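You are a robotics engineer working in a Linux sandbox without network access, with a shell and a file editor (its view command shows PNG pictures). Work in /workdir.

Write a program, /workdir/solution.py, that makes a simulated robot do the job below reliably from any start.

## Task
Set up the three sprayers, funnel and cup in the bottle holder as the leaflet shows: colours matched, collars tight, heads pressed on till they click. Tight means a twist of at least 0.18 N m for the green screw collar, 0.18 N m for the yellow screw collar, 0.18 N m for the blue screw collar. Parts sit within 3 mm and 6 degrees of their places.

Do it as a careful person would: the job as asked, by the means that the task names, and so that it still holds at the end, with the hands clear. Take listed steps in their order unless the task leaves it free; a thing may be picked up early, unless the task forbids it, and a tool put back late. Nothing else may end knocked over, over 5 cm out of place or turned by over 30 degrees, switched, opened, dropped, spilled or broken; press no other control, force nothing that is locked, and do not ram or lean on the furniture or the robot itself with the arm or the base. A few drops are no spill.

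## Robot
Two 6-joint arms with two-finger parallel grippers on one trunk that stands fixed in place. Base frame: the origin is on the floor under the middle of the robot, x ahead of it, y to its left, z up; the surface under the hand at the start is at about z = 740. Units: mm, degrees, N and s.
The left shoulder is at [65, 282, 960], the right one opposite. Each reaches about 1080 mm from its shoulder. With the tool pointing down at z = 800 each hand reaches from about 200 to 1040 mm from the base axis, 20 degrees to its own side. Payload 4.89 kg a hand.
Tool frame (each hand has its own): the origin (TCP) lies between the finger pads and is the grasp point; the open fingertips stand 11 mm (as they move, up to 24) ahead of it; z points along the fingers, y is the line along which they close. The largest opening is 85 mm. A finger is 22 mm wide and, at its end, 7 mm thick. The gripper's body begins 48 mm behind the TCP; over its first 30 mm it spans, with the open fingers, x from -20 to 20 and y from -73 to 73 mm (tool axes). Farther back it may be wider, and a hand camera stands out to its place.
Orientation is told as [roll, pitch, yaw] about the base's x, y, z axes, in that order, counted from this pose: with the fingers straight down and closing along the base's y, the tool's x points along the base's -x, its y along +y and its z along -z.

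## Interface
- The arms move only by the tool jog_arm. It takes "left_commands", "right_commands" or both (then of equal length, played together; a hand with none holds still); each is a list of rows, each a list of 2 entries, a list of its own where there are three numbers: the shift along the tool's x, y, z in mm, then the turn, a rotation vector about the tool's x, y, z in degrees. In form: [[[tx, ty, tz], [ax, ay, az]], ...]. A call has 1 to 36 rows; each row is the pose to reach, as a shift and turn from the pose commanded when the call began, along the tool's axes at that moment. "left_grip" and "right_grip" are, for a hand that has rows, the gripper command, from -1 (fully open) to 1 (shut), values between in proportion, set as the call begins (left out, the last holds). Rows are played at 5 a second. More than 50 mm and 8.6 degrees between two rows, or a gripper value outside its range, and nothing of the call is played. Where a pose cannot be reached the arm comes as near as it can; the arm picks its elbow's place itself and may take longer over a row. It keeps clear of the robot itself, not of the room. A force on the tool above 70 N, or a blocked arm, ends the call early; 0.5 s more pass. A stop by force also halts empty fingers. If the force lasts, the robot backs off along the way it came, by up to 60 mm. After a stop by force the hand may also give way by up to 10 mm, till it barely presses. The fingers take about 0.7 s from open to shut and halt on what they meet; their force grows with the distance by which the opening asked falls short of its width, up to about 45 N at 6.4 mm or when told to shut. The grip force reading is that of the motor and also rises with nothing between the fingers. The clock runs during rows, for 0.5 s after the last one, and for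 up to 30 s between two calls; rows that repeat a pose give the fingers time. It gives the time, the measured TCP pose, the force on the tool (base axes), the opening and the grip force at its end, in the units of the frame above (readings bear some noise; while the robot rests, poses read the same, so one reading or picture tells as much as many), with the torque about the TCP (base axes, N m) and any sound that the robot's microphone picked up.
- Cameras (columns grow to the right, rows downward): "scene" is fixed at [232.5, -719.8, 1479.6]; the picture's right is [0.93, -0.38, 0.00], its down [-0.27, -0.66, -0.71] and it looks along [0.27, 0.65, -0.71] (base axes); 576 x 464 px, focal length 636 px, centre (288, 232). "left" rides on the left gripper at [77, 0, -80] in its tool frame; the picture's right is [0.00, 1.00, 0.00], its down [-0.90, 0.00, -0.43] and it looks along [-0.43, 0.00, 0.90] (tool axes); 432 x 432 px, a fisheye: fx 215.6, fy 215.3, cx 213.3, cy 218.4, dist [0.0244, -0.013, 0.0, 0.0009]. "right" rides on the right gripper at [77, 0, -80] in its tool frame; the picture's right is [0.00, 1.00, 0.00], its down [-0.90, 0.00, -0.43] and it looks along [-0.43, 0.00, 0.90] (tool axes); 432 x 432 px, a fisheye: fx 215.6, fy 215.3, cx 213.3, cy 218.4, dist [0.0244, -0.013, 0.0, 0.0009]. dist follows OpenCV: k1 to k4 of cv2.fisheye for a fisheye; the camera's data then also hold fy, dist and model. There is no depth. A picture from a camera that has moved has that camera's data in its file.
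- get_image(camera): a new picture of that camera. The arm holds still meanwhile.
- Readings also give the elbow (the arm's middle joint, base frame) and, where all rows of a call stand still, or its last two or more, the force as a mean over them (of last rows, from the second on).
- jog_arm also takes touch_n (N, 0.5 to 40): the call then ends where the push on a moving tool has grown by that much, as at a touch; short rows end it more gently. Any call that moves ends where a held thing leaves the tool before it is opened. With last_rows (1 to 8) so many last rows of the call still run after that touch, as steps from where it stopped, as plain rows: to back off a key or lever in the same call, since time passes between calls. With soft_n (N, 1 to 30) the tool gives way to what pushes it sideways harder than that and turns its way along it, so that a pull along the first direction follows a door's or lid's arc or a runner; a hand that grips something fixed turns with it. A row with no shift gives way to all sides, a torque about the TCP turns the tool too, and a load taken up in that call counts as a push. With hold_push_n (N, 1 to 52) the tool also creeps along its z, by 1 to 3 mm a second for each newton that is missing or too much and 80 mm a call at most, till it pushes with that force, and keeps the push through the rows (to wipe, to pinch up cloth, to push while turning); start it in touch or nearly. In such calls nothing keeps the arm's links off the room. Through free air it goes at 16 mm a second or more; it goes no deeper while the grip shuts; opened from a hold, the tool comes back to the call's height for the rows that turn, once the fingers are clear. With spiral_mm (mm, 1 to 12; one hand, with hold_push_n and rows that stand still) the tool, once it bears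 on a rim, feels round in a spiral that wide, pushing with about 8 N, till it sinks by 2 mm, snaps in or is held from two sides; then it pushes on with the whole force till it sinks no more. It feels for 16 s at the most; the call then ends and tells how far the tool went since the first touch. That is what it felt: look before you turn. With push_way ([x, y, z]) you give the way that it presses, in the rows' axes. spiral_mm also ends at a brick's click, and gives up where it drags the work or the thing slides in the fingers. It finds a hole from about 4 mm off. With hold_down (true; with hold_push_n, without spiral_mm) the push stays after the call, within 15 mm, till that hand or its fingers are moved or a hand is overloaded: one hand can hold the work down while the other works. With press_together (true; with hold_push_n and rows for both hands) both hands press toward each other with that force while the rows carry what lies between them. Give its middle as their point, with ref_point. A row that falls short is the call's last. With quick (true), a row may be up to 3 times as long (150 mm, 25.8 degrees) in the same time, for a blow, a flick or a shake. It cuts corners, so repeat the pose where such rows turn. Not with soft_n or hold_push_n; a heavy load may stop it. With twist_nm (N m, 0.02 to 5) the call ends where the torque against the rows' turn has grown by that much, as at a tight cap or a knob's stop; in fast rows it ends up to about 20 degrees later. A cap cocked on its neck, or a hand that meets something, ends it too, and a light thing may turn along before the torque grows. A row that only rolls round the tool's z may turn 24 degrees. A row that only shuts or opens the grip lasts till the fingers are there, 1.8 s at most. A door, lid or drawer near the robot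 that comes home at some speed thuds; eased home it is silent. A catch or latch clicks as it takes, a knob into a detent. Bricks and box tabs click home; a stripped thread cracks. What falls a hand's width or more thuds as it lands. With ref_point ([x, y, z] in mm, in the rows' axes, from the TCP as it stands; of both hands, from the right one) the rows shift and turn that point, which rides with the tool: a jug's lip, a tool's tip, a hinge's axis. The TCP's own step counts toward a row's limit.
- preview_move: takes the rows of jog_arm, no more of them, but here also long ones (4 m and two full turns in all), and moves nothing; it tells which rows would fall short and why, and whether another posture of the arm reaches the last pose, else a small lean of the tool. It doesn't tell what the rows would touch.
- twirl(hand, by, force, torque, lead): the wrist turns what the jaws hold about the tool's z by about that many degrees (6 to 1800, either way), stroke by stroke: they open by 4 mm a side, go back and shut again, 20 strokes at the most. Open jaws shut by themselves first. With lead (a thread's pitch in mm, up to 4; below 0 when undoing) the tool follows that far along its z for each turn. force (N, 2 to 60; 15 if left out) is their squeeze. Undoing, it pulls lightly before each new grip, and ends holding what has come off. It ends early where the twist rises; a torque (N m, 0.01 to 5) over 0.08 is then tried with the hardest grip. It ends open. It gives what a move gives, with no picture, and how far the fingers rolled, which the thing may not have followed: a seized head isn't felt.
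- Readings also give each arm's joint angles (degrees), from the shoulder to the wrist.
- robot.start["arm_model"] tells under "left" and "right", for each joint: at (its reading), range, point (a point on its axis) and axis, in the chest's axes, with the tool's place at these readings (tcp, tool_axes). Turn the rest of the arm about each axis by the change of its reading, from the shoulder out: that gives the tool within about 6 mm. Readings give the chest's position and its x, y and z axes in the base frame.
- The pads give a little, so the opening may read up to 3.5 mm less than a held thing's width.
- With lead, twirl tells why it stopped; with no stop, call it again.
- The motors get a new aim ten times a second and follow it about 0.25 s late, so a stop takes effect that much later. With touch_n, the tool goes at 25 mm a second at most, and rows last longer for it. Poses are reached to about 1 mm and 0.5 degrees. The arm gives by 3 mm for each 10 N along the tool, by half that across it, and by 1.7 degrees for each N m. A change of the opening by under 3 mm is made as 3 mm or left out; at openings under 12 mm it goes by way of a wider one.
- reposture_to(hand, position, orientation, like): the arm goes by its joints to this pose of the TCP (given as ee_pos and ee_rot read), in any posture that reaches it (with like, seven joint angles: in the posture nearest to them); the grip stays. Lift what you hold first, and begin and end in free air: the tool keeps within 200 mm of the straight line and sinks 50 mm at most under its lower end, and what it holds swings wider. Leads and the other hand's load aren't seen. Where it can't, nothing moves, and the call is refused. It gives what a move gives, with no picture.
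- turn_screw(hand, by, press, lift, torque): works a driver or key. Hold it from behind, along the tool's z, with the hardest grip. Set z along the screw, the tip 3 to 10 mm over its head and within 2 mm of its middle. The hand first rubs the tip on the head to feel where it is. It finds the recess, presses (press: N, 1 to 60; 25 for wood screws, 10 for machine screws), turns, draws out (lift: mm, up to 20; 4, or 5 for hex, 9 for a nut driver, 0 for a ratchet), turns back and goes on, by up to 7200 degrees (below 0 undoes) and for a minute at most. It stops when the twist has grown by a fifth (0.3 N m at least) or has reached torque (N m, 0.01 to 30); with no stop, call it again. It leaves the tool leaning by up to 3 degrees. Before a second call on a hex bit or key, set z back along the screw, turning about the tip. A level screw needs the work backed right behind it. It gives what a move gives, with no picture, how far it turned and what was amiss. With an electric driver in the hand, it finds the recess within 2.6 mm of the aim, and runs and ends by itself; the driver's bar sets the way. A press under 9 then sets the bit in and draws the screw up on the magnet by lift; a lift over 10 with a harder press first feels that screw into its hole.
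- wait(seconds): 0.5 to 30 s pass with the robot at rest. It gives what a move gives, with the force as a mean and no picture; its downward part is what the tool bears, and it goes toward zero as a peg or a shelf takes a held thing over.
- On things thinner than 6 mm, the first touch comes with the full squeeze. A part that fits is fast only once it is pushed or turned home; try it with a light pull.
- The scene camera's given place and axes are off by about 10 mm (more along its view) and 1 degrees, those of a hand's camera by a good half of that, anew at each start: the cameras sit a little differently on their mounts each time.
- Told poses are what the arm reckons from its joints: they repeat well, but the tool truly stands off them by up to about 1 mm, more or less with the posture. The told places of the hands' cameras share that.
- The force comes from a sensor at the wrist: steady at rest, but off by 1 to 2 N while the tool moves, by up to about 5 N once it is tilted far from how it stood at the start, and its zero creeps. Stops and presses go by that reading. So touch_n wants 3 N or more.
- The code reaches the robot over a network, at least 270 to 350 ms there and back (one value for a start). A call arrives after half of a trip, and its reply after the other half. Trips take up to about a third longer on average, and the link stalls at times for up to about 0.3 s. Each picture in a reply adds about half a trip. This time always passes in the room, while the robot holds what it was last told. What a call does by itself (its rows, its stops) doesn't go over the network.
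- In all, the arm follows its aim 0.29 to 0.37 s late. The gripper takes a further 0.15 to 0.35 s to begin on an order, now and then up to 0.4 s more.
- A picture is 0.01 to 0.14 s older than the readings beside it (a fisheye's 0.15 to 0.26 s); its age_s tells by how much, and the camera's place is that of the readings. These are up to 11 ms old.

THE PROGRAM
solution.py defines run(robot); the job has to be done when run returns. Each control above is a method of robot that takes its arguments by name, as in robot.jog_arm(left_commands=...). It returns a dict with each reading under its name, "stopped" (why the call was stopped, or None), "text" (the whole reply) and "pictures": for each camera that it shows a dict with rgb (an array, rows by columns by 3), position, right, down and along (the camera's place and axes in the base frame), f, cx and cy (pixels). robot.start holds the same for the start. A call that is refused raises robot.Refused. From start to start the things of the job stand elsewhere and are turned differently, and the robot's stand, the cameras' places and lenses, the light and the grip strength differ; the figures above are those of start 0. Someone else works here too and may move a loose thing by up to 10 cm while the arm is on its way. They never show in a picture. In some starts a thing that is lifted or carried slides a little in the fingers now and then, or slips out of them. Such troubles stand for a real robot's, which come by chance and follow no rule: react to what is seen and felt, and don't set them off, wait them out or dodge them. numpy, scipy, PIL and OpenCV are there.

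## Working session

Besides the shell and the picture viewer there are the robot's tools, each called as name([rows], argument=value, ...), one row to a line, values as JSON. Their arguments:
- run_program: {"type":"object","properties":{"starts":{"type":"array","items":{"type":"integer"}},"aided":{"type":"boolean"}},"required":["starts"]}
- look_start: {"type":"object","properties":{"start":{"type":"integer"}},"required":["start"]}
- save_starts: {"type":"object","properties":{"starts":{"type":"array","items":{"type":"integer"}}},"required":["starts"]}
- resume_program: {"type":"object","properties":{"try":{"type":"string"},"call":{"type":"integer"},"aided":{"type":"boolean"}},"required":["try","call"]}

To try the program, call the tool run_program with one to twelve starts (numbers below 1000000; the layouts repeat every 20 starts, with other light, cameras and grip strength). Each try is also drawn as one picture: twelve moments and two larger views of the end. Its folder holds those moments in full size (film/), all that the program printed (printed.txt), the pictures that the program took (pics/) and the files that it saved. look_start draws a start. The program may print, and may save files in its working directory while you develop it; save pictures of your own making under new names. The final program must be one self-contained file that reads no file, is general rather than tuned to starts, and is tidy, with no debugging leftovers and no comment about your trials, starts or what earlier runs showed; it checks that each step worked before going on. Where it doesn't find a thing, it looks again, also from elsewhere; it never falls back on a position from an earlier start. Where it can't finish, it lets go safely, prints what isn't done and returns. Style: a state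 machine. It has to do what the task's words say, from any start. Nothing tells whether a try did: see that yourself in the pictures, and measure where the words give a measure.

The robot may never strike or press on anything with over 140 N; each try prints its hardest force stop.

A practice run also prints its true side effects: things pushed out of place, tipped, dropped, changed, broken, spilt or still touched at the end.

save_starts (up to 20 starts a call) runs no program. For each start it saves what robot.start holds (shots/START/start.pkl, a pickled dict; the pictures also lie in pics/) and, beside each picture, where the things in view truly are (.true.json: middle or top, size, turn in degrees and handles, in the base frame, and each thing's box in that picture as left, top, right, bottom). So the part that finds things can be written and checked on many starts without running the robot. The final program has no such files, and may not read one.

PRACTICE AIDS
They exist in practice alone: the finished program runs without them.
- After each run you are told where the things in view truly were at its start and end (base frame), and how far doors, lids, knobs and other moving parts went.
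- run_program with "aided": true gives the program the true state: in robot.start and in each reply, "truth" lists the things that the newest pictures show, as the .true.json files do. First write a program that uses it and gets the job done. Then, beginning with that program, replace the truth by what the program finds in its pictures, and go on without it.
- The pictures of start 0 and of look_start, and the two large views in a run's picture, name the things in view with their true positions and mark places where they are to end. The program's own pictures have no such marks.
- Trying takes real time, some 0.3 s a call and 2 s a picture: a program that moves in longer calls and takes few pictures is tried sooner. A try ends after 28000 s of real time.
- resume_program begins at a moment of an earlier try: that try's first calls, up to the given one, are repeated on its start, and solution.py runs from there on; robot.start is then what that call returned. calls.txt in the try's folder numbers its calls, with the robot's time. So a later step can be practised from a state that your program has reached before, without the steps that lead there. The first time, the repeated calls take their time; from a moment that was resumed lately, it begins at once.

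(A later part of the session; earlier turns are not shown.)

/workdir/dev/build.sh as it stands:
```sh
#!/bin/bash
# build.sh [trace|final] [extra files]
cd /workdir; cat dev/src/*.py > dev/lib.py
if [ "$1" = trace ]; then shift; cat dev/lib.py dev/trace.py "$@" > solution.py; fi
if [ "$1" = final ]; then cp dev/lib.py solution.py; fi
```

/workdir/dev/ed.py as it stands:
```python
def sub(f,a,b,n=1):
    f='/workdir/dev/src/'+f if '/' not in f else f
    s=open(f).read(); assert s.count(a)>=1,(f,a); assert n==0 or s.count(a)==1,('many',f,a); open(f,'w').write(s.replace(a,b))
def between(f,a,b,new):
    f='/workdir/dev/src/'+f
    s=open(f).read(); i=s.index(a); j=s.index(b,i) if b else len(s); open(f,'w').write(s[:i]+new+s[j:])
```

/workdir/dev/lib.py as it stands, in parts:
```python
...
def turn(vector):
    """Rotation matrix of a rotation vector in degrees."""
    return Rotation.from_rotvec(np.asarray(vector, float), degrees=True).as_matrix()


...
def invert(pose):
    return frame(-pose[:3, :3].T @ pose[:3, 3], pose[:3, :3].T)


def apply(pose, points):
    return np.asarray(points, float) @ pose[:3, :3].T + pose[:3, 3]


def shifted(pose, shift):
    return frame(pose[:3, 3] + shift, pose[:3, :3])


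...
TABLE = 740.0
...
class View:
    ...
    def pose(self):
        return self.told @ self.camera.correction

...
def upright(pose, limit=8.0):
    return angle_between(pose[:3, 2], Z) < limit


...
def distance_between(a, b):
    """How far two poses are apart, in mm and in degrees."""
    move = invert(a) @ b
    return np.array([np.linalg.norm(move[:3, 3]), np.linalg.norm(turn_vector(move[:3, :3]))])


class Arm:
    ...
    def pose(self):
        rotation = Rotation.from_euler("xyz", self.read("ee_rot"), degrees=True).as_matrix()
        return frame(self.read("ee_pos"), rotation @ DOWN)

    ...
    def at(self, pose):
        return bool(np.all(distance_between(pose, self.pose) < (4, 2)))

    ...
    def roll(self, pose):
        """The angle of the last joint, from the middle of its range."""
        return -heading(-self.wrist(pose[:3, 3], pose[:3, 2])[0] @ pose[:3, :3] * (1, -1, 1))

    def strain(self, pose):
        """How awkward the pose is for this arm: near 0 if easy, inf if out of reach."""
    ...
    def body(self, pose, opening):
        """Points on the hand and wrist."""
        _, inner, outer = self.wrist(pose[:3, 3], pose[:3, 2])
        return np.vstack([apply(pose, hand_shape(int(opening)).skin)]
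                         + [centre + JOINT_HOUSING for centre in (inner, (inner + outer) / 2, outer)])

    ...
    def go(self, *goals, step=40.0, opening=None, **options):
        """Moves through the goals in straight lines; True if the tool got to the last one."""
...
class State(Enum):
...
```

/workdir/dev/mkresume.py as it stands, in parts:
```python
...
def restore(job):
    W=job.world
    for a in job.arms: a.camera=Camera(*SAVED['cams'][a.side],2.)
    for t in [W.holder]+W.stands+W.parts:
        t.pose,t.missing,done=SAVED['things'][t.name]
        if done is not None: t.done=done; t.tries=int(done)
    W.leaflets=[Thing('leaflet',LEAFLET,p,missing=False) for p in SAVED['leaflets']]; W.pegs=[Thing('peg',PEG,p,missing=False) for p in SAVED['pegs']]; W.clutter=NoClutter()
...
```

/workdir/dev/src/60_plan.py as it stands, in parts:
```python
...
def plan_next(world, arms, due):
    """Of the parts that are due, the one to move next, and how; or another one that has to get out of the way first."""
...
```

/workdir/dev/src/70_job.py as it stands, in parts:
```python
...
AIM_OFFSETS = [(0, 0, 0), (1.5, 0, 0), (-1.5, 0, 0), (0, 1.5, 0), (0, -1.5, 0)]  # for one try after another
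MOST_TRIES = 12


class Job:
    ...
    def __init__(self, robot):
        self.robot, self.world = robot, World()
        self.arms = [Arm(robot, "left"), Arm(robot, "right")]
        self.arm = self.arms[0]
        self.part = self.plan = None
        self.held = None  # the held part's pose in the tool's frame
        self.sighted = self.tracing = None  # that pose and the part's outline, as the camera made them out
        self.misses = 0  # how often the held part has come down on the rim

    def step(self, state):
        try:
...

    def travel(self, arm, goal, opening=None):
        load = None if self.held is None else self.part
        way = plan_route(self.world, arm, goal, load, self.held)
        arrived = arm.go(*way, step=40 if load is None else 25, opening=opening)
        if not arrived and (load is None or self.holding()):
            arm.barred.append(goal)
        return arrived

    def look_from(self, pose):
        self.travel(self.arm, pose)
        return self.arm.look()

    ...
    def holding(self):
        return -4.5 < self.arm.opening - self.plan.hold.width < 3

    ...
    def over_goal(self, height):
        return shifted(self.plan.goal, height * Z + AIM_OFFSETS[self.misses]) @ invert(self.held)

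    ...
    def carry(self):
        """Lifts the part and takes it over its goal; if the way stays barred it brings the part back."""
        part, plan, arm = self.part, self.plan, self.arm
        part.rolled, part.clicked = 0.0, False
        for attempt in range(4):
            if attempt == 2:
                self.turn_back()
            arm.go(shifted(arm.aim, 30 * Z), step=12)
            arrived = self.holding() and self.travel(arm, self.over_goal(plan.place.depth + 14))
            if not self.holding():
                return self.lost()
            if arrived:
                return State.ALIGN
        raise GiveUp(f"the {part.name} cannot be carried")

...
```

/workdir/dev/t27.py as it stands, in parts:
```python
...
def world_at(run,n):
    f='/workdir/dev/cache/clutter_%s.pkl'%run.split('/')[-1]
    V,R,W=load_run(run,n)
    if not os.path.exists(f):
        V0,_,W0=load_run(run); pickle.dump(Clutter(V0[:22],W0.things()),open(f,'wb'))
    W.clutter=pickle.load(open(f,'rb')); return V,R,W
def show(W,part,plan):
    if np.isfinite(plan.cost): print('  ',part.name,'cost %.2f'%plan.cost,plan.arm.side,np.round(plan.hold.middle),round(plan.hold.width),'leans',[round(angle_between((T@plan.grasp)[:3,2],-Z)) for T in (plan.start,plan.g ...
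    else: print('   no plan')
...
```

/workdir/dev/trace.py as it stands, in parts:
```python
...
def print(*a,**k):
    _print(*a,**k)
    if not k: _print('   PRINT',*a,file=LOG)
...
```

View /workdir/v/a.png

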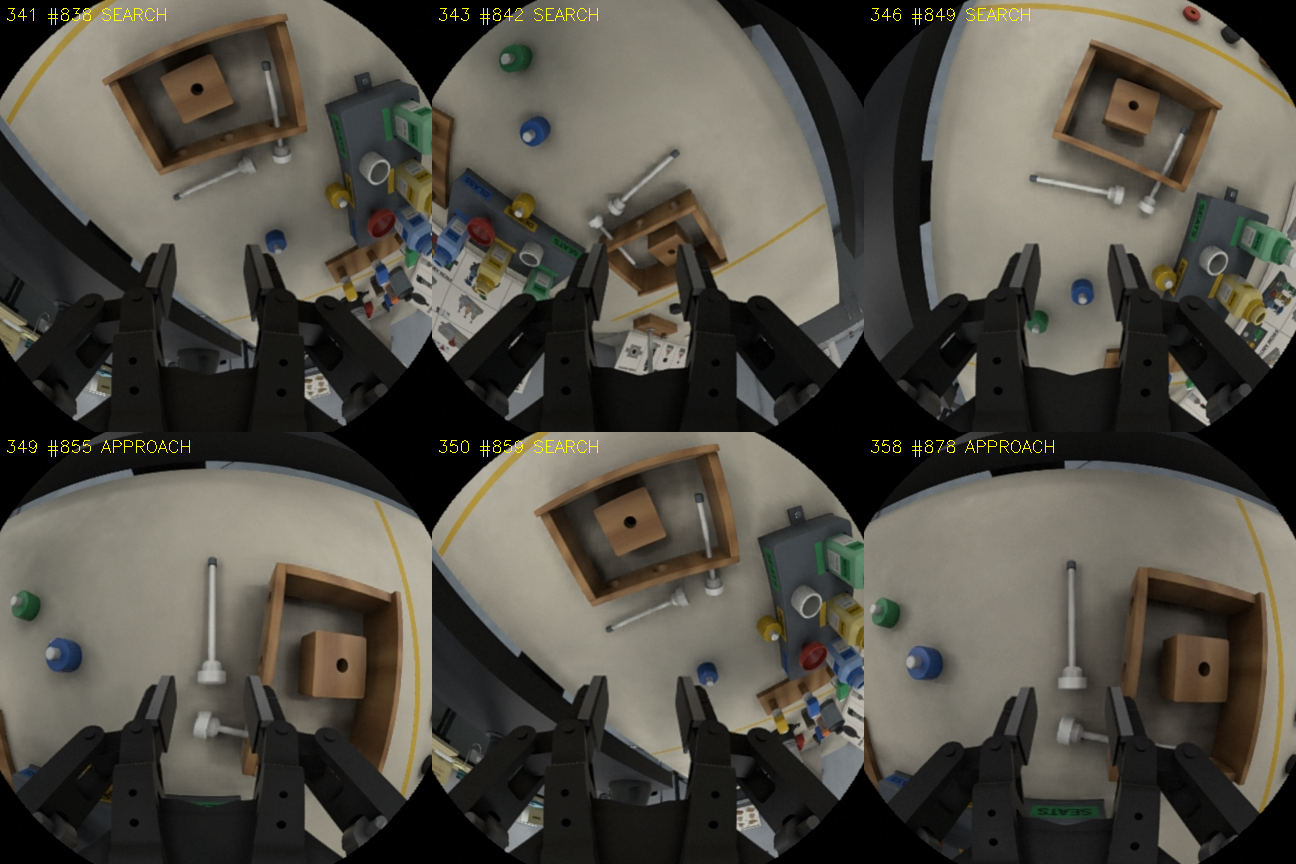

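```bash
cd /workdir/dev; cat ed.py; cat t27.py; cat mkresume.py; grep -n "plan_route" *.py src/*.py | grep -v "^lib\|^final"
```

```text
def sub(f,a,b,n=1):
    f='/workdir/dev/src/'+f if '/' not in f else f
    s=open(f).read(); assert s.count(a)>=1,(f,a); assert n==0 or s.count(a)==1,('many',f,a); open(f,'w').write(s.replace(a,b))
def between(f,a,b,new):
    f='/workdir/dev/src/'+f
    s=open(f).read(); i=s.index(a); j=s.index(b,i) if b else len(s); open(f,'w').write(s[:i]+new+s[j:])
# t27.py RUN:n:part ... : plans for a part from a saved state
from rl import *
import os
arms=[Arm(Dummy,'left'),Arm(Dummy,'right')]
def world_at(run,n):
    f='/workdir/dev/cache/clutter_%s.pkl'%run.split('/')[-1]
    V,R,W=load_run(run,n)
    if not os.path.exists(f):
        V0,_,W0=load_run(run); pickle.dump(Clutter(V0[:22],W0.things()),open(f,'wb'))
    W.clutter=pickle.load(open(f,'rb')); return V,R,W
def show(W,part,plan):
    if np.isfinite(plan.cost): print('  ',part.name,'cost %.2f'%plan.cost,plan.arm.side,np.round(plan.hold.middle),round(plan.hold.width),'leans',[round(angle_between((T@plan.grasp)[:3,2],-Z)) for T in (plan.start,plan.goal)],'place %.1f'%plan.place.cost,plan.goal[:3,3].round(),'tilt',round(angle_between(plan.goal[:3,2],Z)),'heading',round(heading(plan.goal[:3,0])),round(heading(plan.goal[:3,2])))
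    else: print('   no plan')
if __name__=='__main__':
  for a in sys.argv[1:]:
    run,n,name=a.split(':'); V,R,W=world_at('/workdir/runs/'+run,int(n)); part=[p for p in W.parts if p.name==name][0]; part.tries=1; t=time.time()
    print(a,part.middle.round(),'tilt %.0f'%angle_between(part.pose[:3,2],Z),'x',part.pose[:3,0],'z',part.pose[:3,2],'missing',part.missing,'holder',W.holder.middle.round())
    p,plan=plan_next(W,arms,[part]); show(W,p,plan); print('   %.0fs'%(time.time()-t),flush=True)
# mkresume.py RUN n : python text that restores the job's world as of saved state n
import sys,pickle,base64,zlib
from rl import *
V,R,W=load_run(sys.argv[1]); S=pickle.load(open(sys.argv[1]+'/state%03d.pkl'%int(sys.argv[2]),'rb'))
print('import base64,zlib\nSAVED=pickle.loads(zlib.decompress(base64.b64decode(%r)))'%base64.b64encode(zlib.compress(pickle.dumps(S))))
print('''
class NoClutter:
    def gap(s,points,limit): return limit
def restore(job):
    W=job.world
    for a in job.arms: a.camera=Camera(*SAVED['cams'][a.side],2.)
    for t in [W.holder]+W.stands+W.parts:
        t.pose,t.missing,done=SAVED['things'][t.name]
        if done is not None: t.done=done; t.tries=int(done)
    W.leaflets=[Thing('leaflet',LEAFLET,p,missing=False) for p in SAVED['leaflets']]; W.pegs=[Thing('peg',PEG,p,missing=False) for p in SAVED['pegs']]; W.clutter=NoClutter()
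''')
drop1.py:12:        goals=plan_route(job.world,arm,job.over_goal(job.plan.place.depth+14),part,job.held); poses=[]
src/60_plan.py:210:def plan_route(world, arm, goal, load=None, held=None):
src/70_job.py:64:        way = plan_route(self.world, arm, goal, load, self.held)
```

```bash
cd /workdir/dev/src; cat 30_vision.py 35_search.py
```

```text
# ---------------------------------------------------------------- cameras

CAMERA_MOUNT = frame((77, 0, -80), np.array([[0, -0.90328, -0.42905], [1, 0, 0], [0, -0.42905, 0.90328]]))
HUES = {GREEN: (205, 24), YELLOW: (279, 11), BLUE: (127, 22), RED: (353, 18), WOOD: (313, 14)}


def ramp(value, low, high):
    return np.clip((value - low) / (high - low), 0, 1)


def log_colour(rgb):
    """Red and blue against green, and brightness, as logarithms."""
    red, green, blue = np.moveaxis(np.log(np.maximum(rgb, 0) + 4.0), -1, 0)
    return np.stack([red - green, blue - green, (red + green + blue) / 3], axis=-1)


def hue_shares(tone):
    """How much each tone, taken against the table's, has each hue (last axis, 0 to 1)."""
    red, blue = tone[..., 0] + 0.02, tone[..., 1] - 0.04
    hue = np.degrees(np.arctan2(blue, red))
    vivid = ramp(np.hypot(red, blue), 0.14, 0.30) * ramp(tone[..., 2], -2.6, -2.1)
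    return np.stack([vivid * ramp(np.abs(wrap(hue - middle)), width + 8, width) for middle, width in HUES.values()], -1)


def colour_level(tone, colour):
    """A level that falls by 1 or more from a thing of this colour to what lies around it."""
    if colour == DARK:
        return -2.0 * tone[..., 2]
    if colour == WHITE:
        return 2.5 * tone[..., 2] - 3.0 * np.hypot(tone[..., 0] + 0.03, tone[..., 1] - 0.08)
    along, across = np.moveaxis(tone[..., :2] @ turn(HUES[colour][0] * Z)[:2, :2], -1, 0)
    return np.clip(6.0 * (along - np.abs(across)), -1.0, None)


@dataclass
class Camera:
    """What has been learnt about one hand's camera."""
    correction: np.ndarray = field(default_factory=frame)
    table_tint: np.ndarray = field(default_factory=lambda: np.zeros(2))
    margin: float = 7.0


class View:
    """One picture from a hand's fisheye camera."""

    def __init__(self, picture, camera, opening):
        self.camera, self.opening = camera, int(round(opening))
        self.rgb = np.ascontiguousarray(picture["rgb"])
        u, _, vt = np.linalg.svd(np.column_stack([picture["right"], picture["down"], picture["along"]]))
        self.told = frame(picture["position"], u @ vt)
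        self.tool = self.told @ invert(CAMERA_MOUNT)
        self.focal = np.array([picture["f"], picture["fy"]])
        self.middle = np.array([picture["cx"], picture["cy"]])
        self.distortion = np.append(np.asarray(picture["dist"])[::-1], 1.0)

    @property
    def pose(self):
        return self.told @ self.camera.correction

    @property
    def eye(self):
        return self.pose[:3, 3]

    def project(self, points):
        local = apply(invert(self.pose), points)
        across = np.hypot(local[..., 0], local[..., 1]) + 1e-9
        angle = np.arctan2(across, local[..., 2])
        bent = angle * np.polyval(self.distortion, np.minimum(angle, 1.5) ** 2)
        return (self.middle + self.focal * local[..., :2] * (bent / across)[..., None]).astype(np.float32)

    def rays(self):
        """The camera-frame ray through every fourth pixel."""
        height, width = self.rgb.shape[:2]
        spot = (np.stack(np.meshgrid(np.arange(1.5, width, 4), np.arange(1.5, height, 4)), -1) - self.middle) / self.focal
        bent = angle = np.linalg.norm(spot, axis=-1, keepdims=True)
        for _ in range(5):
            angle = bent / np.polyval(self.distortion, angle ** 2)
        return np.concatenate([unit(spot) * np.sin(angle), np.cos(angle)], axis=-1)

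    def clear(self, things=()):
        """1 where the picture shows the room, 0 on the hand, on these things and outside the lens's circle."""
        mount = CAMERA_MOUNT @ self.camera.correction
        rays = self.rays.reshape(-1, 3) @ mount[:3, :3].T
        depth, _ = hand_shape(self.opening).cast(mount[:3, 3] + 45 * rays, rays, self.camera.margin)
        clear = np.isinf(depth).reshape(self.rays.shape[:2]) & (self.rays[..., 2] > 0.53)
        clear = cv2.resize(clear.astype(np.float32), self.rgb.shape[1::-1], interpolation=cv2.INTER_LINEAR)
        for pixels in (self.project(apply(thing.pose, thing.shape.skin)) for thing in things):
            if self.in_frame(pixels).any():
                cv2.fillConvexPoly(clear, cv2.convexHull(pixels[self.in_frame(pixels)].astype(np.int32)), 0)
        return clear

    def expected(self, things):
        """Per pixel: how far off the nearest of these things is, and its colour (-1 if there is none)."""
        rays = self.rays.reshape(-1, 3) @ self.pose[:3, :3].T
        depths, colours = np.swapaxes([thing.shape.cast(apply(invert(thing.pose), self.eye), rays @ thing.pose[:3, :3], 1.0)
                                       for thing in things], 0, 1)
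        colour = np.where(np.isinf(depths.min(axis=0)), -1, colours[depths.argmin(axis=0), np.arange(len(rays))])
        return [cv2.resize(layer.reshape(self.rays.shape[:2]).astype(np.float32), self.rgb.shape[1::-1],
                           interpolation=cv2.INTER_NEAREST) for layer in (np.minimum(depths.min(axis=0), 1e4), colour)]

    def in_frame(self, pixels):
        size = np.array(self.rgb.shape[1::-1])
        inside = np.all((pixels > 3) & (pixels < size - 4), axis=-1)
        return inside & (np.linalg.norm((pixels - self.middle) / self.focal, axis=-1) < 1.03)

    def shows(self, point):
        return bool(self.in_frame(self.project(point)) and self.past_hand(point[None])[0])

    def unhidden(self, points, others):
        """Which points lie in the picture, hidden neither by the hand nor by the other things."""
        keep = self.in_frame(self.project(points))
        if keep.any():
            keep[keep] = self.past_hand(points[keep])
        for thing in others:
            keep &= ~thing.blocks(self.eye, points)
        return keep

    def past_hand(self, points):
        """Which points the hand itself does not hide."""
        to_tool = invert(self.tool)
        eye, local = apply(to_tool, self.eye), apply(to_tool, points)
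        rays = unit(local - eye)
        depth, _ = hand_shape(self.opening).cast(eye + 45 * rays, rays, self.camera.margin)
        return depth + 45 > np.linalg.norm(local - eye, axis=1)

    def sample(self, image, pixels):
        return cv2.remap(image, pixels, None, cv2.INTER_LINEAR)

    def image(self):
        return self.rgb.astype(np.float32)

    def table_light(self):
        tone = log_colour(cv2.blur(self.image, (5, 5))[::4, ::4])
        alike = np.linalg.norm(tone[..., :2] - self.camera.table_tint, axis=-1) < 0.05
        light = tone[alike & (tone[..., 2] > 3.8), 2]
        return np.median(light) if len(light) > 50 else np.percentile(tone[..., 2], 85)

    def tone(self, rgb):
        return log_colour(rgb) - np.append(self.camera.table_tint, self.table_light).astype(np.float32)

    def shares(self, ignored=()):
        """Per pixel: the share of each colour, and last how clear the pixel is, also of the ignored things."""
        tone = self.tone(cv2.GaussianBlur(self.image, (0, 0), 0.8))
        hues = hue_shares(tone)
        around = cv2.medianBlur(np.clip(tone[..., 2] * 60 + 190, 0, 255).astype(np.uint8), 41)
        lighter, pale = tone[..., 2] - (around - 190.0) / 60, ramp(np.hypot(tone[..., 0], tone[..., 1] - 0.06), 0.3, 0.15)
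        shares = np.dstack([hues, pale * ramp(lighter, -0.2, 0.2), pale * ramp(lighter, -0.1, -0.5), np.ones_like(pale)])
        return (shares * self.clear(ignored)[..., None]).astype(np.float32)

    def bare(self):
        """1 where the picture shows the plain table."""
        tone = self.tone(cv2.GaussianBlur(self.image, (0, 0), 1.5))
        plain = (np.hypot(tone[..., 0], tone[..., 1]) < 0.06) & (np.hypot(*np.gradient(tone[..., 2])) < 0.025)
        return cv2.erode((plain & (tone[..., 2] > -1.0)) * self.clear(), np.ones((3, 3)))


def table_grid(xs, ys):
    return np.stack(np.meshgrid(xs, ys, [TABLE], indexing="ij"), -1)[:, :, 0]


def learn_table_tint(camera, views):
    """The commonest tint on the table's plane is the table's own, as this camera renders it."""
    grid = table_grid(np.arange(300, 800, 6), np.arange(-450, 450, 6))
    tones = np.vstack([log_colour(view.sample(cv2.blur(view.image, (5, 5)), pixels))[view.sample(view.clear(), pixels) == 1]
                       for view in views if view.camera is camera for pixels in [view.project(grid)]])
    tints = tones[tones[:, 2] > np.percentile(tones[:, 2], 40), :2]
    camera.table_tint = np.median(tints, axis=0)
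    for radius in (0.1, 0.05, 0.05):
        camera.table_tint = tints[np.linalg.norm(tints - camera.table_tint, axis=1) < radius].mean(axis=0)


@dataclass(eq=False)
class Thing:
    name: str
    shape: Shape
    pose: np.ndarray = None
    sides: int = 0
    missing: bool = True

    @property
    def middle(self):
        return apply(self.pose, self.shape.centre)

    def gap(self, points, limit):
        """The least distance of the points from this thing, up to limit."""
        near = points[np.sum((points - self.middle) ** 2, axis=1) < (self.shape.radius + limit) ** 2]
        return min(self.shape.gap(apply(invert(self.pose), near)).min(), limit) if len(near) else limit

    def blocks(self, eye, points):
        """Which points this thing hides from eye."""
        rays, to_here = unit(points - eye), self.middle - eye
        near = np.linalg.norm(np.cross(rays, to_here), axis=1) < self.shape.radius + 1
        if near.any():
            depth, _ = self.shape.cast(apply(invert(self.pose), eye), rays[near] @ self.pose[:3, :3], 0.7)
            near[near] = depth < np.linalg.norm(points[near] - eye, axis=1) - 3
        return near


@dataclass
class Edges:
    """Outline points of a model, and how far out along their normals the picture has an edge."""
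    points: np.ndarray
    normals: np.ndarray
    colours: np.ndarray
    offsets: np.ndarray
    strengths: np.ndarray
    pixel: np.ndarray

    def weights(self, reach):
        miss = self.offsets / self.pixel / max(0.25 * reach, 0.5)
        return self.strengths / (1 + miss ** 2) ** 2 / (0.6 * self.pixel) ** 2

    def slopes(self, pivot):
        """How the offsets follow a shift (mm) and a turn about pivot (degrees)."""
        return np.hstack([self.normals, np.radians(np.cross(self.points - pivot, self.normals))])

    def support(self):
        """About how many of the points lie right on an edge."""
        return np.sum(ramp(self.strengths, 0.05, 0.3) * np.exp(-0.5 * (self.offsets / self.pixel / 0.6) ** 2))

    def hits(self):
        return ramp(self.strengths, 0.05, 0.4) * ramp(np.abs(self.offsets / self.pixel), 1.5, 0.7)


def find_edges(view, shape, pose, reach, others=()):
    """Searches the picture for the shape's outline, up to reach pixels from where it is expected."""
    eye = view.eye
    spacing = np.linalg.norm(apply(pose, shape.centre) - eye) / view.focal[0] * max(1.5, shape.radius / 30)
    points, normals, colours = shape.outline(apply(invert(pose), eye), spacing)
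    points, normals = apply(pose, points), normals @ pose[:3, :3].T
    keep = view.unhidden(points, others)
    points, normals, colours = points[keep], normals[keep], colours[keep]
    pixel = np.linalg.norm(points - eye, axis=1) / view.focal[0]
    if not len(points):
        return Edges(points, normals, colours, pixel, pixel, pixel)

    steps = np.arange(-reach - 2, reach + 2.1, 0.5)
    probes = points[:, None] + normals[:, None] * (pixel[:, None] * steps)[..., None]
    rgb = ndimage.gaussian_filter1d(view.sample(view.image, view.project(probes)), 1.0, axis=1, mode="nearest")
    rows = np.arange(len(points))
    level = np.zeros(rgb.shape[:2])
    for colour in set(colours):
        level[colours == colour] = colour_level(view.tone(rgb[colours == colour]), colour)
    change = np.linalg.norm(rgb[:, 4:-2] - rgb[:, 2:-4], axis=2)
    fitting = np.clip(level[:, :-8] - level[:, 8:], 0, 1)
    peak = (change[:, 1:-1] >= change[:, :-2]) & (change[:, 1:-1] >= change[:, 2:])
    strength = peak * fitting * ramp(change[:, 1:-1], 1.5, 10)
    best = np.argmax(strength * change[:, 1:-1] ** 0.3 * np.exp(-0.5 * (steps[4:-4] / reach) ** 2), axis=1)
    before, at, after = (change[rows, best + k] for k in range(3))
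    fine = np.clip(0.5 * (before - after) / np.minimum(before - 2 * at + after, -1e-6), -0.5, 0.5)
    return Edges(points, normals, colours, (steps[4 + best] + 0.5 * fine) * pixel, strength[rows, best], pixel)


class Tracing:
    """A shape's outline just as one picture shows it; it stands in for the shape where small moves are to be told."""

    def __init__(self, view, shape, pose):
        self.centre, self.radius = shape.centre, shape.radius
        edges = find_edges(view, shape, pose, 3)
        plain = edges.strengths > 0.2
        self.points = apply(invert(pose), edges.points + edges.normals * edges.offsets[:, None])[plain]
        self.normals, self.colours = edges.normals[plain] @ pose[:3, :3], edges.colours[plain]

    def outline(self, eye, spacing):
        return self.points, self.normals, self.colours


def agreement(found):
    """The share of the outline's points that lie on an edge of the right colour."""
    hits = np.concatenate([edges.hits() for edges in found] + [np.zeros(8)])
    return float(hits.mean())


def colour_match(shape, pose, views, others):
    """The share of the shape's visible surface that has the right hue in the views, or none if it is white."""
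    matches = [np.zeros(2)]
    for view in views:
        eye = apply(invert(pose), view.eye)
        rays = unit(shape.core - eye)
        depth, colours = shape.cast(eye, rays)
        points = apply(pose, eye + rays * depth[:, None])
        keep = view.unhidden(points, others)
        if keep.any():
            hues = hue_shares(view.tone(view.sample(view.image, view.project(points[keep])[None])[0]))
            shares = np.column_stack([hues, 1 - hues.max(axis=1), 1 - hues.max(axis=1)])
            matches.append(shares[np.arange(len(shares)), colours[keep]])
    return float(np.concatenate(matches).mean())


def fit_pose(shape, guess, views, spread, reaches, others=(), about=None):
    """Moves a shape onto its edges in the views.

    spread tells how far it may lie off the guess (mm, degrees), along and around the axes of the frame about.
    """
    about = frame(guess[:3, 3]) if about is None else about
    axes, stiffness = about[:3, :3], 1 / np.square(spread)
    pose, off = guess, np.zeros(6)
    for reach in reaches:
        found = [find_edges(view, shape, pose, reach, others) for view in views]
        matrix, pull = np.diag(stiffness), -stiffness * off
        for edges in found:
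            slopes = (edges.slopes(apply(about, off[:3])).reshape(-1, 2, 3) @ axes).reshape(-1, 6)
            weights = edges.weights(reach)
            matrix = matrix + slopes.T @ (slopes * weights[:, None])
            pull = pull + slopes.T @ (weights * edges.offsets)
        off = off + np.linalg.solve(matrix, pull)
        pose = about @ frame(off[:3], turn(off[3:])) @ invert(about) @ guess
    return pose, found


def refine_cameras(views, holder, reach):
    """One step towards the holder's pose and the error of each camera's mount; returns the new pose and the step's size."""
    cameras = list({id(view.camera): view.camera for view in views}.values())
    spread = np.array([100, 100, 0.01, 0.003, 0.003, 30] + [5, 5, 10, 0.7, 0.7, 0.7] * len(cameras))
    errors = [np.append(camera.correction[:3, 3], turn_vector(camera.correction[:3, :3])) for camera in cameras]
    matrix, pull = np.diag(1 / spread ** 2), -np.concatenate([np.zeros(6)] + errors) / spread ** 2
    for view in views:
        edges = find_edges(view, HOLDER, holder, reach)
        slopes = np.zeros((len(edges.points), 1 + len(cameras), 6))
        slopes[:, 0] = edges.slopes(holder[:3, 3])
        own = 1 + [camera is view.camera for camera in cameras].index(True)
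        slopes[:, own] = -(edges.slopes(view.eye).reshape(-1, 2, 3) @ view.pose[:3, :3]).reshape(-1, 6)
        slopes, weights = slopes.reshape(-1, len(spread)), edges.weights(reach)
        matrix += slopes.T @ (slopes * weights[:, None])
        pull += slopes.T @ (weights * edges.offsets)
    steps = np.linalg.solve(matrix, pull).reshape(-1, 6)
    for camera, step in zip(cameras, steps[1:]):
        camera.correction = camera.correction @ frame(step[:3], turn(step[3:]))
    return frame(holder[:3, 3] + steps[0, :3], turn(steps[0, 3:]) @ holder[:3, :3]), np.abs(steps).max()


def fit_cameras(views, holder):
    """Finds the holder's pose and the error of each camera's mount together; returns the pose and each view's fit."""
    for reach in (24, 16, 10, 5, 3, 2):
        for _ in range(15):
            holder, step = refine_cameras(views, holder, reach)
            if step < 0.02 * reach:
                break
    return holder, [agreement([find_edges(view, HOLDER, holder, 2)]) for view in views]


WORK_LOW, WORK_HIGH = np.array([220.0, -620.0]), np.array([1080.0, 620.0])


class ColourVolume:
    """How much each cell over a piece of the table has each colour, on average over the views."""

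    CELL = 3.0
    LEVELS = (3, 8, 15, 22, 31, 40, 48, 56, 68, 80, 96, 118)

    def __init__(self, views, low, high, ignored=()):
        self.xs, self.ys = (np.arange(a, b, self.CELL) for a, b in zip(low, high))
        self.middle = np.add(low, high) / 2
        total = np.zeros((len(self.LEVELS), len(self.xs), len(self.ys), DARK + 2), np.float32)
        cells = table_grid(self.xs, self.ys)
        for view in views:
            shares = view.shares(ignored)
            for layer, level in zip(total, self.LEVELS):
                layer += view.sample(shares, view.project(cells + level * Z))
        self.shares = np.ascontiguousarray(np.moveaxis(total[..., :-1] / (total[..., -1:] + 0.7), -1, 0))

    def match(self, shape, rest):
        """For each cell, how well the shape, resting there, is filled and not surrounded by its colours."""
        middle = apply(rest, shape.centre)
        steps = self.CELL * np.arange(-(shape.radius // self.CELL) - 4, shape.radius // self.CELL + 5)
        cells = np.stack(np.meshgrid(middle[0] + steps, middle[1] + steps, self.LEVELS, indexing="ij"), -1)
        local = apply(invert(rest), cells.reshape(-1, 3))
        near = np.all((local > shape.points.min(axis=0) - 12) & (local < shape.points.max(axis=0) + 12), axis=1)
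        score = np.ones(self.shares.shape[2:], np.float32)
        for colour in set(shape.colours) & set(HUES) or set(shape.colours):
            gaps = np.full(len(local), np.inf)
            gaps[near] = shape.gap(local[near], shape.colours == colour)
            inside, around = gaps < 0.5, (gaps > 3) & (gaps < 10)
            kernel = (inside / max(inside.sum(), 1) - around / max(around.sum(), 1)).reshape(cells.shape[:3]).astype(np.float32)
            score = np.minimum(score, sum(cv2.filter2D(layer, -1, kernel[..., k], borderType=cv2.BORDER_CONSTANT)
                                          for k, layer in enumerate(self.shares[colour]) if kernel[..., k].any()))
        return score

    def candidates(self, shape, rests, places, each=1):
        """At each of the places that suit the shape's colours best, the poses in which it suits them best."""
        scores = np.stack([self.match(shape, rest) for rest in rests])
        best = scores.max(axis=0)
        peaks = np.argwhere((best == ndimage.maximum_filter(best, 9)) & (best > max(0.3 * best.max(), 0.02)))
        poses = []
        for peak in sorted(peaks, key=lambda peak: -best[tuple(peak)])[:places]:
            low = np.maximum(peak - 6, 0)
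            window = scores[:, low[0]:peak[0] + 7, low[1]:peak[1] + 7]
            for index in np.argsort(-window.max(axis=(1, 2)))[:each]:
                i, j = low + np.unravel_index(window[index].argmax(), window[index].shape)
                middle = apply(rests[index], shape.centre)
                poses.append(shifted(rests[index], (self.xs[i] - middle[0], self.ys[j] - middle[1], TABLE)))
        return poses


class StrayColours:
    """Where, around a point, the views show a shape's colours although no known thing accounts for them.

    hollow tells which points lie in the holes of known things, into which the views may see.
    """

    CELL, SIZE = 3.0, np.array([130, 130, 76])

    def __init__(self, shape, views, known, hollow, around):
        colours = list(dict.fromkeys(shape.colours))[:2]
        self.origin = np.append(around - self.CELL * self.SIZE[:2] / 2, TABLE - 12)
        cells = self.origin + self.CELL * np.indices(self.SIZE).reshape(3, self.SIZE[0], -1).transpose(1, 2, 0)
        total, in_holes = 0, hollow(cells) & (cells[..., 2] < TABLE + HOLDER_TOP)
        for view in views:
            (depth, expected), shares, pixels = view.expected(known), view.shares(), view.project(cells)
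            explained = shares[..., colours] * (expected[..., None] == colours)
            visible = in_holes | (view.sample(depth, pixels) + 3 > np.linalg.norm(cells - view.eye, axis=2))
            total += view.sample(np.dstack([shares[..., colours] - explained, shares[..., -1:] - explained]), pixels) * visible[..., None]
        self.shares = (total[..., :len(colours)] / (total[..., len(colours):] + 0.7)).reshape(*self.SIZE, -1)
        self.shares[:, :, :4] = 0

        cloud = np.random.default_rng(0).uniform(shape.points.min(axis=0) - 9, shape.points.max(axis=0) + 9, (9000, 3))
        gaps = [shape.gap(cloud, shape.colours == colour) for colour in colours]
        terms = [(cloud[gaps[0] < 0][:250], 0, 1.0), (cloud[np.abs(gaps[0] - 5.5) < 3][:250], 0, -1.0)]
        terms += [(cloud[gap < 0][:100], 1, 0.4) for gap in gaps[1:]]
        self.middle = terms[0][0].mean(axis=0)
        self.probes = np.vstack([points for points, _, _ in terms]) - self.middle
        self.layers, self.weights = np.array([(layer, weight / len(points)) for points, layer, weight in terms for _ in points]).T

    def match(self, middles, rotations):
        """How well the shape is filled, and not surrounded, by those colours in each of these poses."""
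        points = middles[:, None] + self.probes @ rotations.transpose(0, 2, 1)
        index = np.clip(np.round((points - self.origin) / self.CELL).astype(int), 0, self.SIZE - 1)
        return self.shares[(*np.moveaxis(index, 2, 0), self.layers.astype(int))] @ self.weights

    def candidates(self, sides, count=200):
        """Distinct poses, at any height and angle, that match well, the best first; random ones are improved step by step."""
        random = np.random.default_rng(0)
        lumps = ndimage.gaussian_filter(self.shares[..., 0].astype(float), 2).ravel() ** 4 + 1e-12
        cells = np.unravel_index(random.choice(len(lumps), 50 * count, p=lumps / lumps.sum()), self.SIZE)
        middles, rotations = self.origin + self.CELL * np.column_stack(cells), Rotation.random(50 * count, random).as_matrix()
        scores = self.match(middles, rotations)
        middles, rotations, scores = (array[np.argsort(-scores)[:count]] for array in (middles, rotations, scores))
        for size in np.geomspace(4, 0.7, 250):
            trial = middles + random.normal(0, size, (count, 3)), turn(random.normal(0, 3 * size, (count, 3))) @ rotations
            better = (tried := self.match(*trial)) > scores
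            middles[better], rotations[better], scores[better] = trial[0][better], trial[1][better], tried[better]
        order = np.argsort(-scores)
        features = np.column_stack([middles / 10, 3 * rotations[:, :, 2], 3 * rotations[:, :, 0] * bool(sides)])[order]
        distinct = np.sort(np.unique(features.round(), axis=0, return_index=True)[1])
        return [frame(middles[k] - rotations[k] @ self.middle, rotations[k]) for k in order[distinct]]


class Clutter:
    """The room that things of other jobs may take up, as distances on a grid.

    Whatever hides the plain table from all the views may be in the way.
    """

    CELL, LAYER, TOP = 4.0, 8.0, 280.0

    def __init__(self, views, known):
        cells = table_grid(np.arange(WORK_LOW[0], WORK_HIGH[0], self.CELL), np.arange(-700, 700, self.CELL))
        self.origin, self.step = cells[0, 0], np.array([self.CELL, self.CELL, self.LAYER])
        bares = [view.bare() for view in views]

        def seen_through(height):
            return sum(view.sample(bare, view.project(cells + height * Z)) for view, bare in zip(views, bares)) >= 1.5

        bare, seen = seen_through(0), sum(view.sample(view.clear(known), view.project(cells)) for view in views) > 2.5
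        on_table = ndimage.binary_erosion(bare.sum(axis=1) > 20, iterations=8)
        hidden = seen & ~bare & on_table[:, None]
        for thing in known:
            footprint = cv2.convexHull(self.index(apply(thing.pose, thing.shape.points))[:, 1::-1].astype(np.int32))
            covered = cv2.fillConvexPoly(np.zeros(hidden.shape, np.uint8), footprint, 1)
            hidden &= ndimage.distance_transform_edt(covered == 0) * self.CELL > 22
        layers = [ndimage.binary_opening(hidden, np.ones((7, 7)))]
        for height in np.arange(self.LAYER, self.TOP, self.LAYER):
            layers.append(layers[-1] & ~seen_through(height))
        taken = np.dstack(layers)
        self.distances = (ndimage.distance_transform_edt(~taken, self.step)
                          - ndimage.distance_transform_edt(taken, self.step)).astype(np.float32)

    def index(self, points):
        return (points - self.origin) / self.step

    def gap(self, points, limit):
        return min(ndimage.map_coordinates(self.distances, self.index(points).T, order=1, cval=limit).min(), limit)
```

```bash
cd /workdir/dev; cp -r src /tmp/src_022; python - <<'E'
from ed import *
between('60_plan.py','def plan_route(',None,'''def way_out(world, arm, load, held):
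    """Where the tool has to take a part that has just been lifted, so that it is out from under whatever stands over it."""
    def cost(shift):
        across = [points + share * shift for share in np.linspace(0, 1, 16)]
        upward = [points + shift + up * Z for up in range(0, 130, 7)]
        return world.crowding(np.vstack(across + upward), 6, load) + np.linalg.norm(shift) / 40 + arm.strain(shifted(arm.aim, shift))

    points = np.vstack([apply(arm.aim @ held, load.shape.skin), arm.body(arm.aim, arm.opening)[::2]])
    shifts = [reach * turn(yaw * Z) @ X for reach in (40, 80, 120) for yaw in range(0, 360, 20)]
    return shifted(arm.aim, min([np.zeros(3)] + shifts, key=cost))


def plan_route(world, arm, goal, load=None, held=None):
    """Waypoints up and across to over the goal; a load goes no higher than it takes to pass everything with room to spare."""
    ends, best = [arm.aim, goal if load is None else shifted(goal, 20 * Z)], (np.inf, [])
    count = int(max(np.linalg.norm((goal - arm.aim)[:3, 3]) / 24, abs(arm.roll(goal) - arm.roll(arm.aim)) / 6,
                    distance_between(arm.aim, goal)[1] / 6)) + 2
    lowest = max(min(pose[2, 3] for pose in ends), TABLE + 190 if load is None else 0)
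    for level in np.arange(lowest, max(lowest, 1100) + 1, 15):
        start, end = (shifted(pose, max(level - pose[2, 3], 0) * Z) for pose in ends)
        way = [arm.between(start, end, share) for share in np.linspace(0, 1, count)]
        swept = [arm.body(pose, arm.opening)[::2] for pose in way]
        swept += [apply(pose @ held, load.shape.skin) for pose in way if load is not None]
        crowding = world.crowding(np.vstack(swept), 22, load)
        cost = min(crowding, 1e4 - level) + level / 300 + 1e4 * sum(np.isinf(arm.strain(pose)) for pose in way)
        best = min(best, (cost, way), key=lambda route: route[0])
        if crowding == 0:
            break
    return best[1]
''')
sub('70_job.py','''    def travel(self, arm, goal, opening=None):
        load = None if self.held is None else self.part
        way = plan_route(self.world, arm, goal, load, self.held)
        arrived = arm.go(*way, step=40 if load is None else 25, opening=opening)
        if not arrived and (load is None or self.holding()):
            arm.barred.append(goal)
        return arrived
''','''    def travel(self, arm, goal, opening=None):
        """Passes over all that is known and comes down by touch; after a bump it goes by touch all the way."""
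        load = None if self.held is None else self.part
        way = plan_route(self.world, arm, goal, load, self.held)
        pace = BY_TOUCH if self.bumped else {"step": 40 if load is None else 25}
        arrived = arm.go(*way, opening=opening, **pace) and (arm.at(goal) or arm.go(goal, **BY_TOUCH))
        if not arrived and (load is None or self.holding()):
            arm.barred.append(goal)
            self.bumped = self.bumped or bool(arm.reply["stopped"])
        return arrived
''')
sub('70_job.py','''MOST_TRIES = 12
''','''BY_TOUCH = {"step": 10, "touch_n": 12}
MOST_TRIES = 12
''')
sub('70_job.py','''        self.misses = 0  # how often the held part has come down on the rim
''','''        self.misses = 0  # how often the held part has come down on the rim
        self.bumped = False  # whether a hand has run into something unknown
''')
sub('70_job.py','''            arm.go(shifted(arm.aim, 30 * Z), step=12)
            arrived =''','''            if arm.go(shifted(arm.aim, 30 * Z), step=12) and not upright(part.pose):
                arm.go(way_out(self.world, arm, part, self.held), step=12)
            arrived =''')
sub('/workdir/dev/drop1.py',"goals=plan_route(job.world,arm,job.over_goal(job.plan.place.depth+14),part,job.held); poses=[]","""if not upright(part.pose): arm.go(way_out(job.world,arm,part,job.held),step=12)
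        goals=plan_route(job.world,arm,job.over_goal(job.plan.place.depth+14),part,job.held)+[job.over_goal(job.plan.place.depth+14)]; poses=[]""")
E
bash build.sh; cat rl.py; cat > /tmp/w1.py <<'E'
from t27 import *
V,R,W=world_at('/workdir/runs/022_start2',266)
part=[p for p in W.parts if p.name=='green dip tube'][0]; part.tries=1
p,plan=plan_next(W,arms,[part]); show(W,p,plan)
arm=plan.arm; arm.aim=shifted(plan.start@plan.grasp,30*Z); arm.reply=dict(arm.reply); arm.reply[arm.side+'_opening']=23.
t=time.time(); w=way_out(W,arm,part,invert(plan.grasp)); print((w-arm.aim)[:3,3],part.pose[:3,2],time.time()-t)
for run,n,name in [('022_start2',853,'yellow dip tube'),('022_start2',280,'yellow dip tube')]:
    V,R,W=world_at('/workdir/runs/'+run,n)
    part=[p for p in W.parts if p.name==name][0]; part.tries=1
    p,plan=plan_next(W,arms,[part]); show(W,p,plan)
    arm=plan.arm; arm.aim=shifted(plan.start@plan.grasp,30*Z); arm.reply=dict(arm.reply); arm.reply[arm.side+'_opening']=23.
    t=time.time(); w=way_out(W,arm,part,invert(plan.grasp)); print((w-arm.aim)[:3,3],part.pose[:3,2],time.time()-t)
E
OMP_NUM_THREADS=1 PYTHONPATH=$PYTHONPATH:/workdir/dev python /tmp/w1.py
```

```text
import re,sys,glob,pickle,time; sys.path.insert(0,'/workdir/dev')
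from lib import *
np.set_printoptions(precision=2,suppress=True,linewidth=200)
def ps(T): return np.round(T[:3,3],1),np.round(turn_vector(T[:3,:3]),1)
def tname(p): return {'funnel':'small red funnel','cup':'dosing cup'}.get(p.name,'dip tube' if getattr(p,'kind',None) is TUBES else p.name)
def load_run(d,n=None):
    """views, records, world as of the last saved state at or before call n (the first if None)"""
    R=pickle.load(open(d+'/pics.pkl','rb')); num=lambda f:int(re.findall(r'(\d+)\.pkl',f)[0]); fs=sorted(glob.glob(d+'/state*.pkl'),key=num)
    f=fs[0] if n is None else ([f for f in fs if num(f)<=n]+glob.glob(d+'/gaveup%03d.pkl'%n))[-1]
    S=pickle.load(open(f,'rb')); cams={k:Camera(c,t,2.) for k,(c,t) in S['cams'].items()}
    V=[View(r['picture'],cams[r['side']],r['opening']) for r in R]
    W=World()
    W.parts=[p for p in W.parts if p.name in S['things']]
    for t in [W.holder]+W.stands+W.parts:
        t.pose,t.missing,done=S['things'][t.name]
        if done is not None: t.done=done
    W.leaflets=[Thing('leaflet',LEAFLET,p,missing=False) for p in S['leaflets']]
    W.note_pegs()
    if 'pegs' in S: W.pegs=[Thing('peg',PEG,p,missing=False) for p in S['pegs']]
    return V,R,W
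class Dummy:
    start={h+'_'+k:v for h in('left','right') for k,v in(('ee_pos',[450,450*(1 if h=='left' else -1),1100]),('ee_rot',[0,0,0]),('opening',85))}
def draw(v,items,scale=2,centre=None,half=None):
    im=cv2.resize(v.rgb[...,::-1],None,fx=scale,fy=scale,interpolation=cv2.INTER_CUBIC)
    for shape,pose,*col in items:
        pts,_,_=shape.outline(apply(invert(pose),v.eye),2.0)
        for q in v.project(apply(pose,pts)): cv2.circle(im,tuple(np.round((q+.5)*scale-.5).astype(int).tolist()),0,col[0] if col else (255,0,255),-1)
    if centre is not None:
        c=(v.project(np.array(centre,float))*scale).round().astype(int); h=half*scale
        im=cv2.copyMakeBorder(im,h,h,h,h,cv2.BORDER_CONSTANT); c=np.clip(c,0,432*scale); im=im[c[1]:c[1]+2*h,c[0]:c[0]+2*h]
    return im
def grid(ims,cols,path):
    ims=list(ims); ims+=[np.zeros_like(ims[0])]*(-len(ims)%cols)
    cv2.imwrite(path,np.vstack([np.hstack(ims[k:k+cols]) for k in range(0,len(ims),cols)]))
   green dip tube cost 9.98 left [  0   0 118] 24 leans [32, 54] place 0.0 [680.  90. 754.] tilt 0 heading 60 47
[-40.   -69.28   0.  ] [-0.95 -0.3   0.08] 1.7640855312347412
   yellow dip tube cost 9.95 left [  0   0 118] 24 leans [32, 54] place 0.0 [680.  -0. 754.] tilt 0 heading -45 47
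[0. 0. 0.] [ 1.   -0.01  0.08] 1.7486262321472168
   yellow dip tube cost 10.15 left [  0   0 118] 24 leans [32, 54] place 0.0 [680.  -0. 754.] tilt 0 heading -45 47
[0. 0. 0.] [ 0.61 -0.79  0.08] 1.9241468906402588
```

```bash
cd /workdir/dev; sed -n '262,272p' ../runs/022_start2/calls.txt | cut -c1-150; OMP_NUM_THREADS=1 python mkresume.py ../runs/022_start2 266 > /tmp/res.py; cat >> /tmp/res.py <<'E'
def prepare(job,spy):
    restore(job)
    for p in job.world.parts:
        if p.name in('green dip tube','yellow dip tube'): p.tries=1
    return State.CHOOSE
E
bash build.sh trace /tmp/res.py; head -3 ../runs/022_start2/calls.txt
```

```text
262 890.4 s get_image
263 894.8 s jog_arm
264 895.1 s get_image
265 899.5 s jog_arm
266 899.8 s get_image
267 933.9 s jog_arm
268 934.2 s get_image
269 938.3 s jog_arm
270 940.1 s jog_arm
271 940.5 s get_image
272 942.3 s jog_arm
1 3.8 s jog_arm
2 6.8 s jog_arm
3 7.2 s get_image
```

resume_program(try="022_start2", call=266, aided=true)

```text
start 2: the program ran to its end; ended at 1510 s after 174 calls; force stops 0; side effects: none; picture: runs/023_start2/film.png
truly, at the start (base frame, mm): green bottle middle [763.0, -21.0, 800.0], turned -146.0 degrees; green neck ring middle [481.0, 15.0, 745.0], turned -108.0 degrees; dip tube middle [704.0, 337.0, 811.0], turned -125.0 degrees; yellow bottle middle [745.0, 145.0, 800.0], turned 118.0 degrees; yellow neck ring middle [498.0, 183.0, 745.0], turned -4.0 degrees; dip tube middle [750.0, 304.0, 811.0], turned -125.0 degrees; blue bottle middle [455.0, 333.0, 800.0], turned -115.0 degrees; blue neck ring middle [349.0, 51.0, 745.0], turned 57.0 degrees; dip tube middle [797.0, 271.0, 811.0], turned -125.0 degrees; dosing cup middle [549.0, -110.0, 768.0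], turned -151.0 degrees; small red funnel middle [585.0, 300.0, 771.0], turned -134.0 degrees; green screw collar middle [388.0, -125.0, 757.0], turned -168.0 degrees; green spray head middle [701.0, -200.0, 796.0], turned -80.0 degrees; yellow screw collar middle [565.0, -6.0, 757.0], turned 131.0 degrees; yellow spray head middle [553.0, -225.0, 796.0], turned -80.0 degrees; blue screw collar middle [448.0, -50.0, 757.0], turned -150.0 degrees
truly, at the end (base frame, mm): green bottle middle [680.0, 90.0, 806.0], turned -89.0 degrees; green neck ring middle [680.0, 89.0, 849.0], turned -62.0 degrees; dip tube middle [681.0, 0.0, 816.0], turned 149.0 degrees; yellow bottle middle [680.0, 0.0, 806.0], turned 92.0 degrees; yellow neck ring middle [679.0, 0.0, 849.0], turned 45.0 degrees; blue bottle middle [680.0, -90.0, 806.0], turned -90.0 degrees; blue neck ring middle [680.0, -89.0, 849.0], turned 27.0 degrees; dosing cup middle [613.0, 46.0, 774.0], turned -135.0 degrees; small red funnel middle [613.0, -45.0, 782.0], turned -164.0 degrees; green screw collar middle [680.0, 90.0, 874.0], turned -150.0 degrees; green spray head middle [680.0, 79.0, 897.0], turned -90.0 degrees; yellow screw collar middle [680.0, 0.0, 874.0], turned 163.0 degrees; yellow spray head middle [680.0, -10.0, 897.0], turned -89.0 degrees; blue screw collar middle [680.0, -90.0, 874.0], turned -178.0 degrees; blue spray head middle [680.0, -101.0, 897.0], turned -90.0 degrees; vacuum motor unit middle [580.0, -450.0, 808.0], turned -90.0 degrees
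The sprayer set is complete.
```

```bash
cd /workdir/dev; sed -i 's/^SEED=4/SEED=5/' drop1.py; bash build.sh trace drop1.py; cat ../runs/022_start5/printed.txt | cut -c1-150; grep -n "no longer" -B3 -A1 ../runs/022_start5/log.txt | cut -c1-220 | head -40
```

```text
The funnel is not in the fingers.
The green bottle is not in the fingers.
The green bottle is no longer where it was.
The green bottle is no longer where it was.
The blue bottle is not in the fingers.
The blue bottle is no longer where it was.
The green bottle is not in the fingers.
The green bottle is no longer where it was.
The yellow neck ring is not in the fingers.
The yellow dip tube is not in the fingers.
The blue screw collar is not in the fingers.
The sprayer set is complete.
225-APPROACH green bottle cpu 439
226-   #170 jog_arm left 16 {'left_grip': -0.38335287221570935} t 705.0 [827.5, 192.5, 891.2] [0.1, 0.0, -1.5] F [-0.8, -0.2, 0.4] T [0.05, -0.09, -0.01] op 58.3 
227-   #171 picture 69 left
228:   PRINT The green bottle is no longer where it was.
229-   believed green bottle [827.8 192.1 800.5] tilt 0 MISSING truth [812.0, 192.0, 808.0] [764.0, 851.0] yaw 92.0 tilt 67
--
306-APPROACH green bottle cpu 819
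307-   #243 jog_arm left 16 {'left_grip': -0.38335287221570935} t 1140.9 [828.3, 192.6, 891.9] [0.3, -0.1, -1.3] F [-1.1, -0.5, 0.2] T [0.1, -0.15, 0.0] op 58.3 
308-   #244 picture 102 left
309:   PRINT The green bottle is no longer where it was.
310-   believed green bottle [828.  191.9 800.6] tilt 0 MISSING truth [812.0, 192.0, 808.0] [764.0, 851.0] yaw 92.0 tilt 67
--
596-APPROACH blue bottle cpu 1884
597-   #496 jog_arm left 10 {'left_grip': -0.38335287221570935} t 2564.4 [913.5, 37.2, 853.0] [-6.5, -29.7, 6.6] F [-2.2, 1.4, 3.1] T [-0.04, -0.05, 0.02] op 58.8 
598-   #497 picture 209 left
599:   PRINT The blue bottle is no longer where it was.
600-   believed blue bottle [926.6  38.6 798.3] tilt 149 MISSING truth [927.0, 32.0, 797.0] [729.0, 864.0] yaw 89.0 tilt 146
--
758-APPROACH green bottle cpu 2034
759-   #582 jog_arm left 26 {'left_grip': -0.38335287221570935} t 2897.2 [477.5, 259.3, 833.9] [0.1, 42.4, 0.4] F [-1.1, -1.8, -2.0] T [0.28, 0.12, -0.2] op 58.8 
760-   #583 picture 240 left
761:   PRINT The green bottle is no longer where it was.
762-   believed green bottle [450.6 259.  762. ] tilt 90 MISSING truth [466.0, 345.0, 762.0] [740.0, 784.0] yaw 31.0 tilt 90cat: drop1.py: No such file or directory
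```

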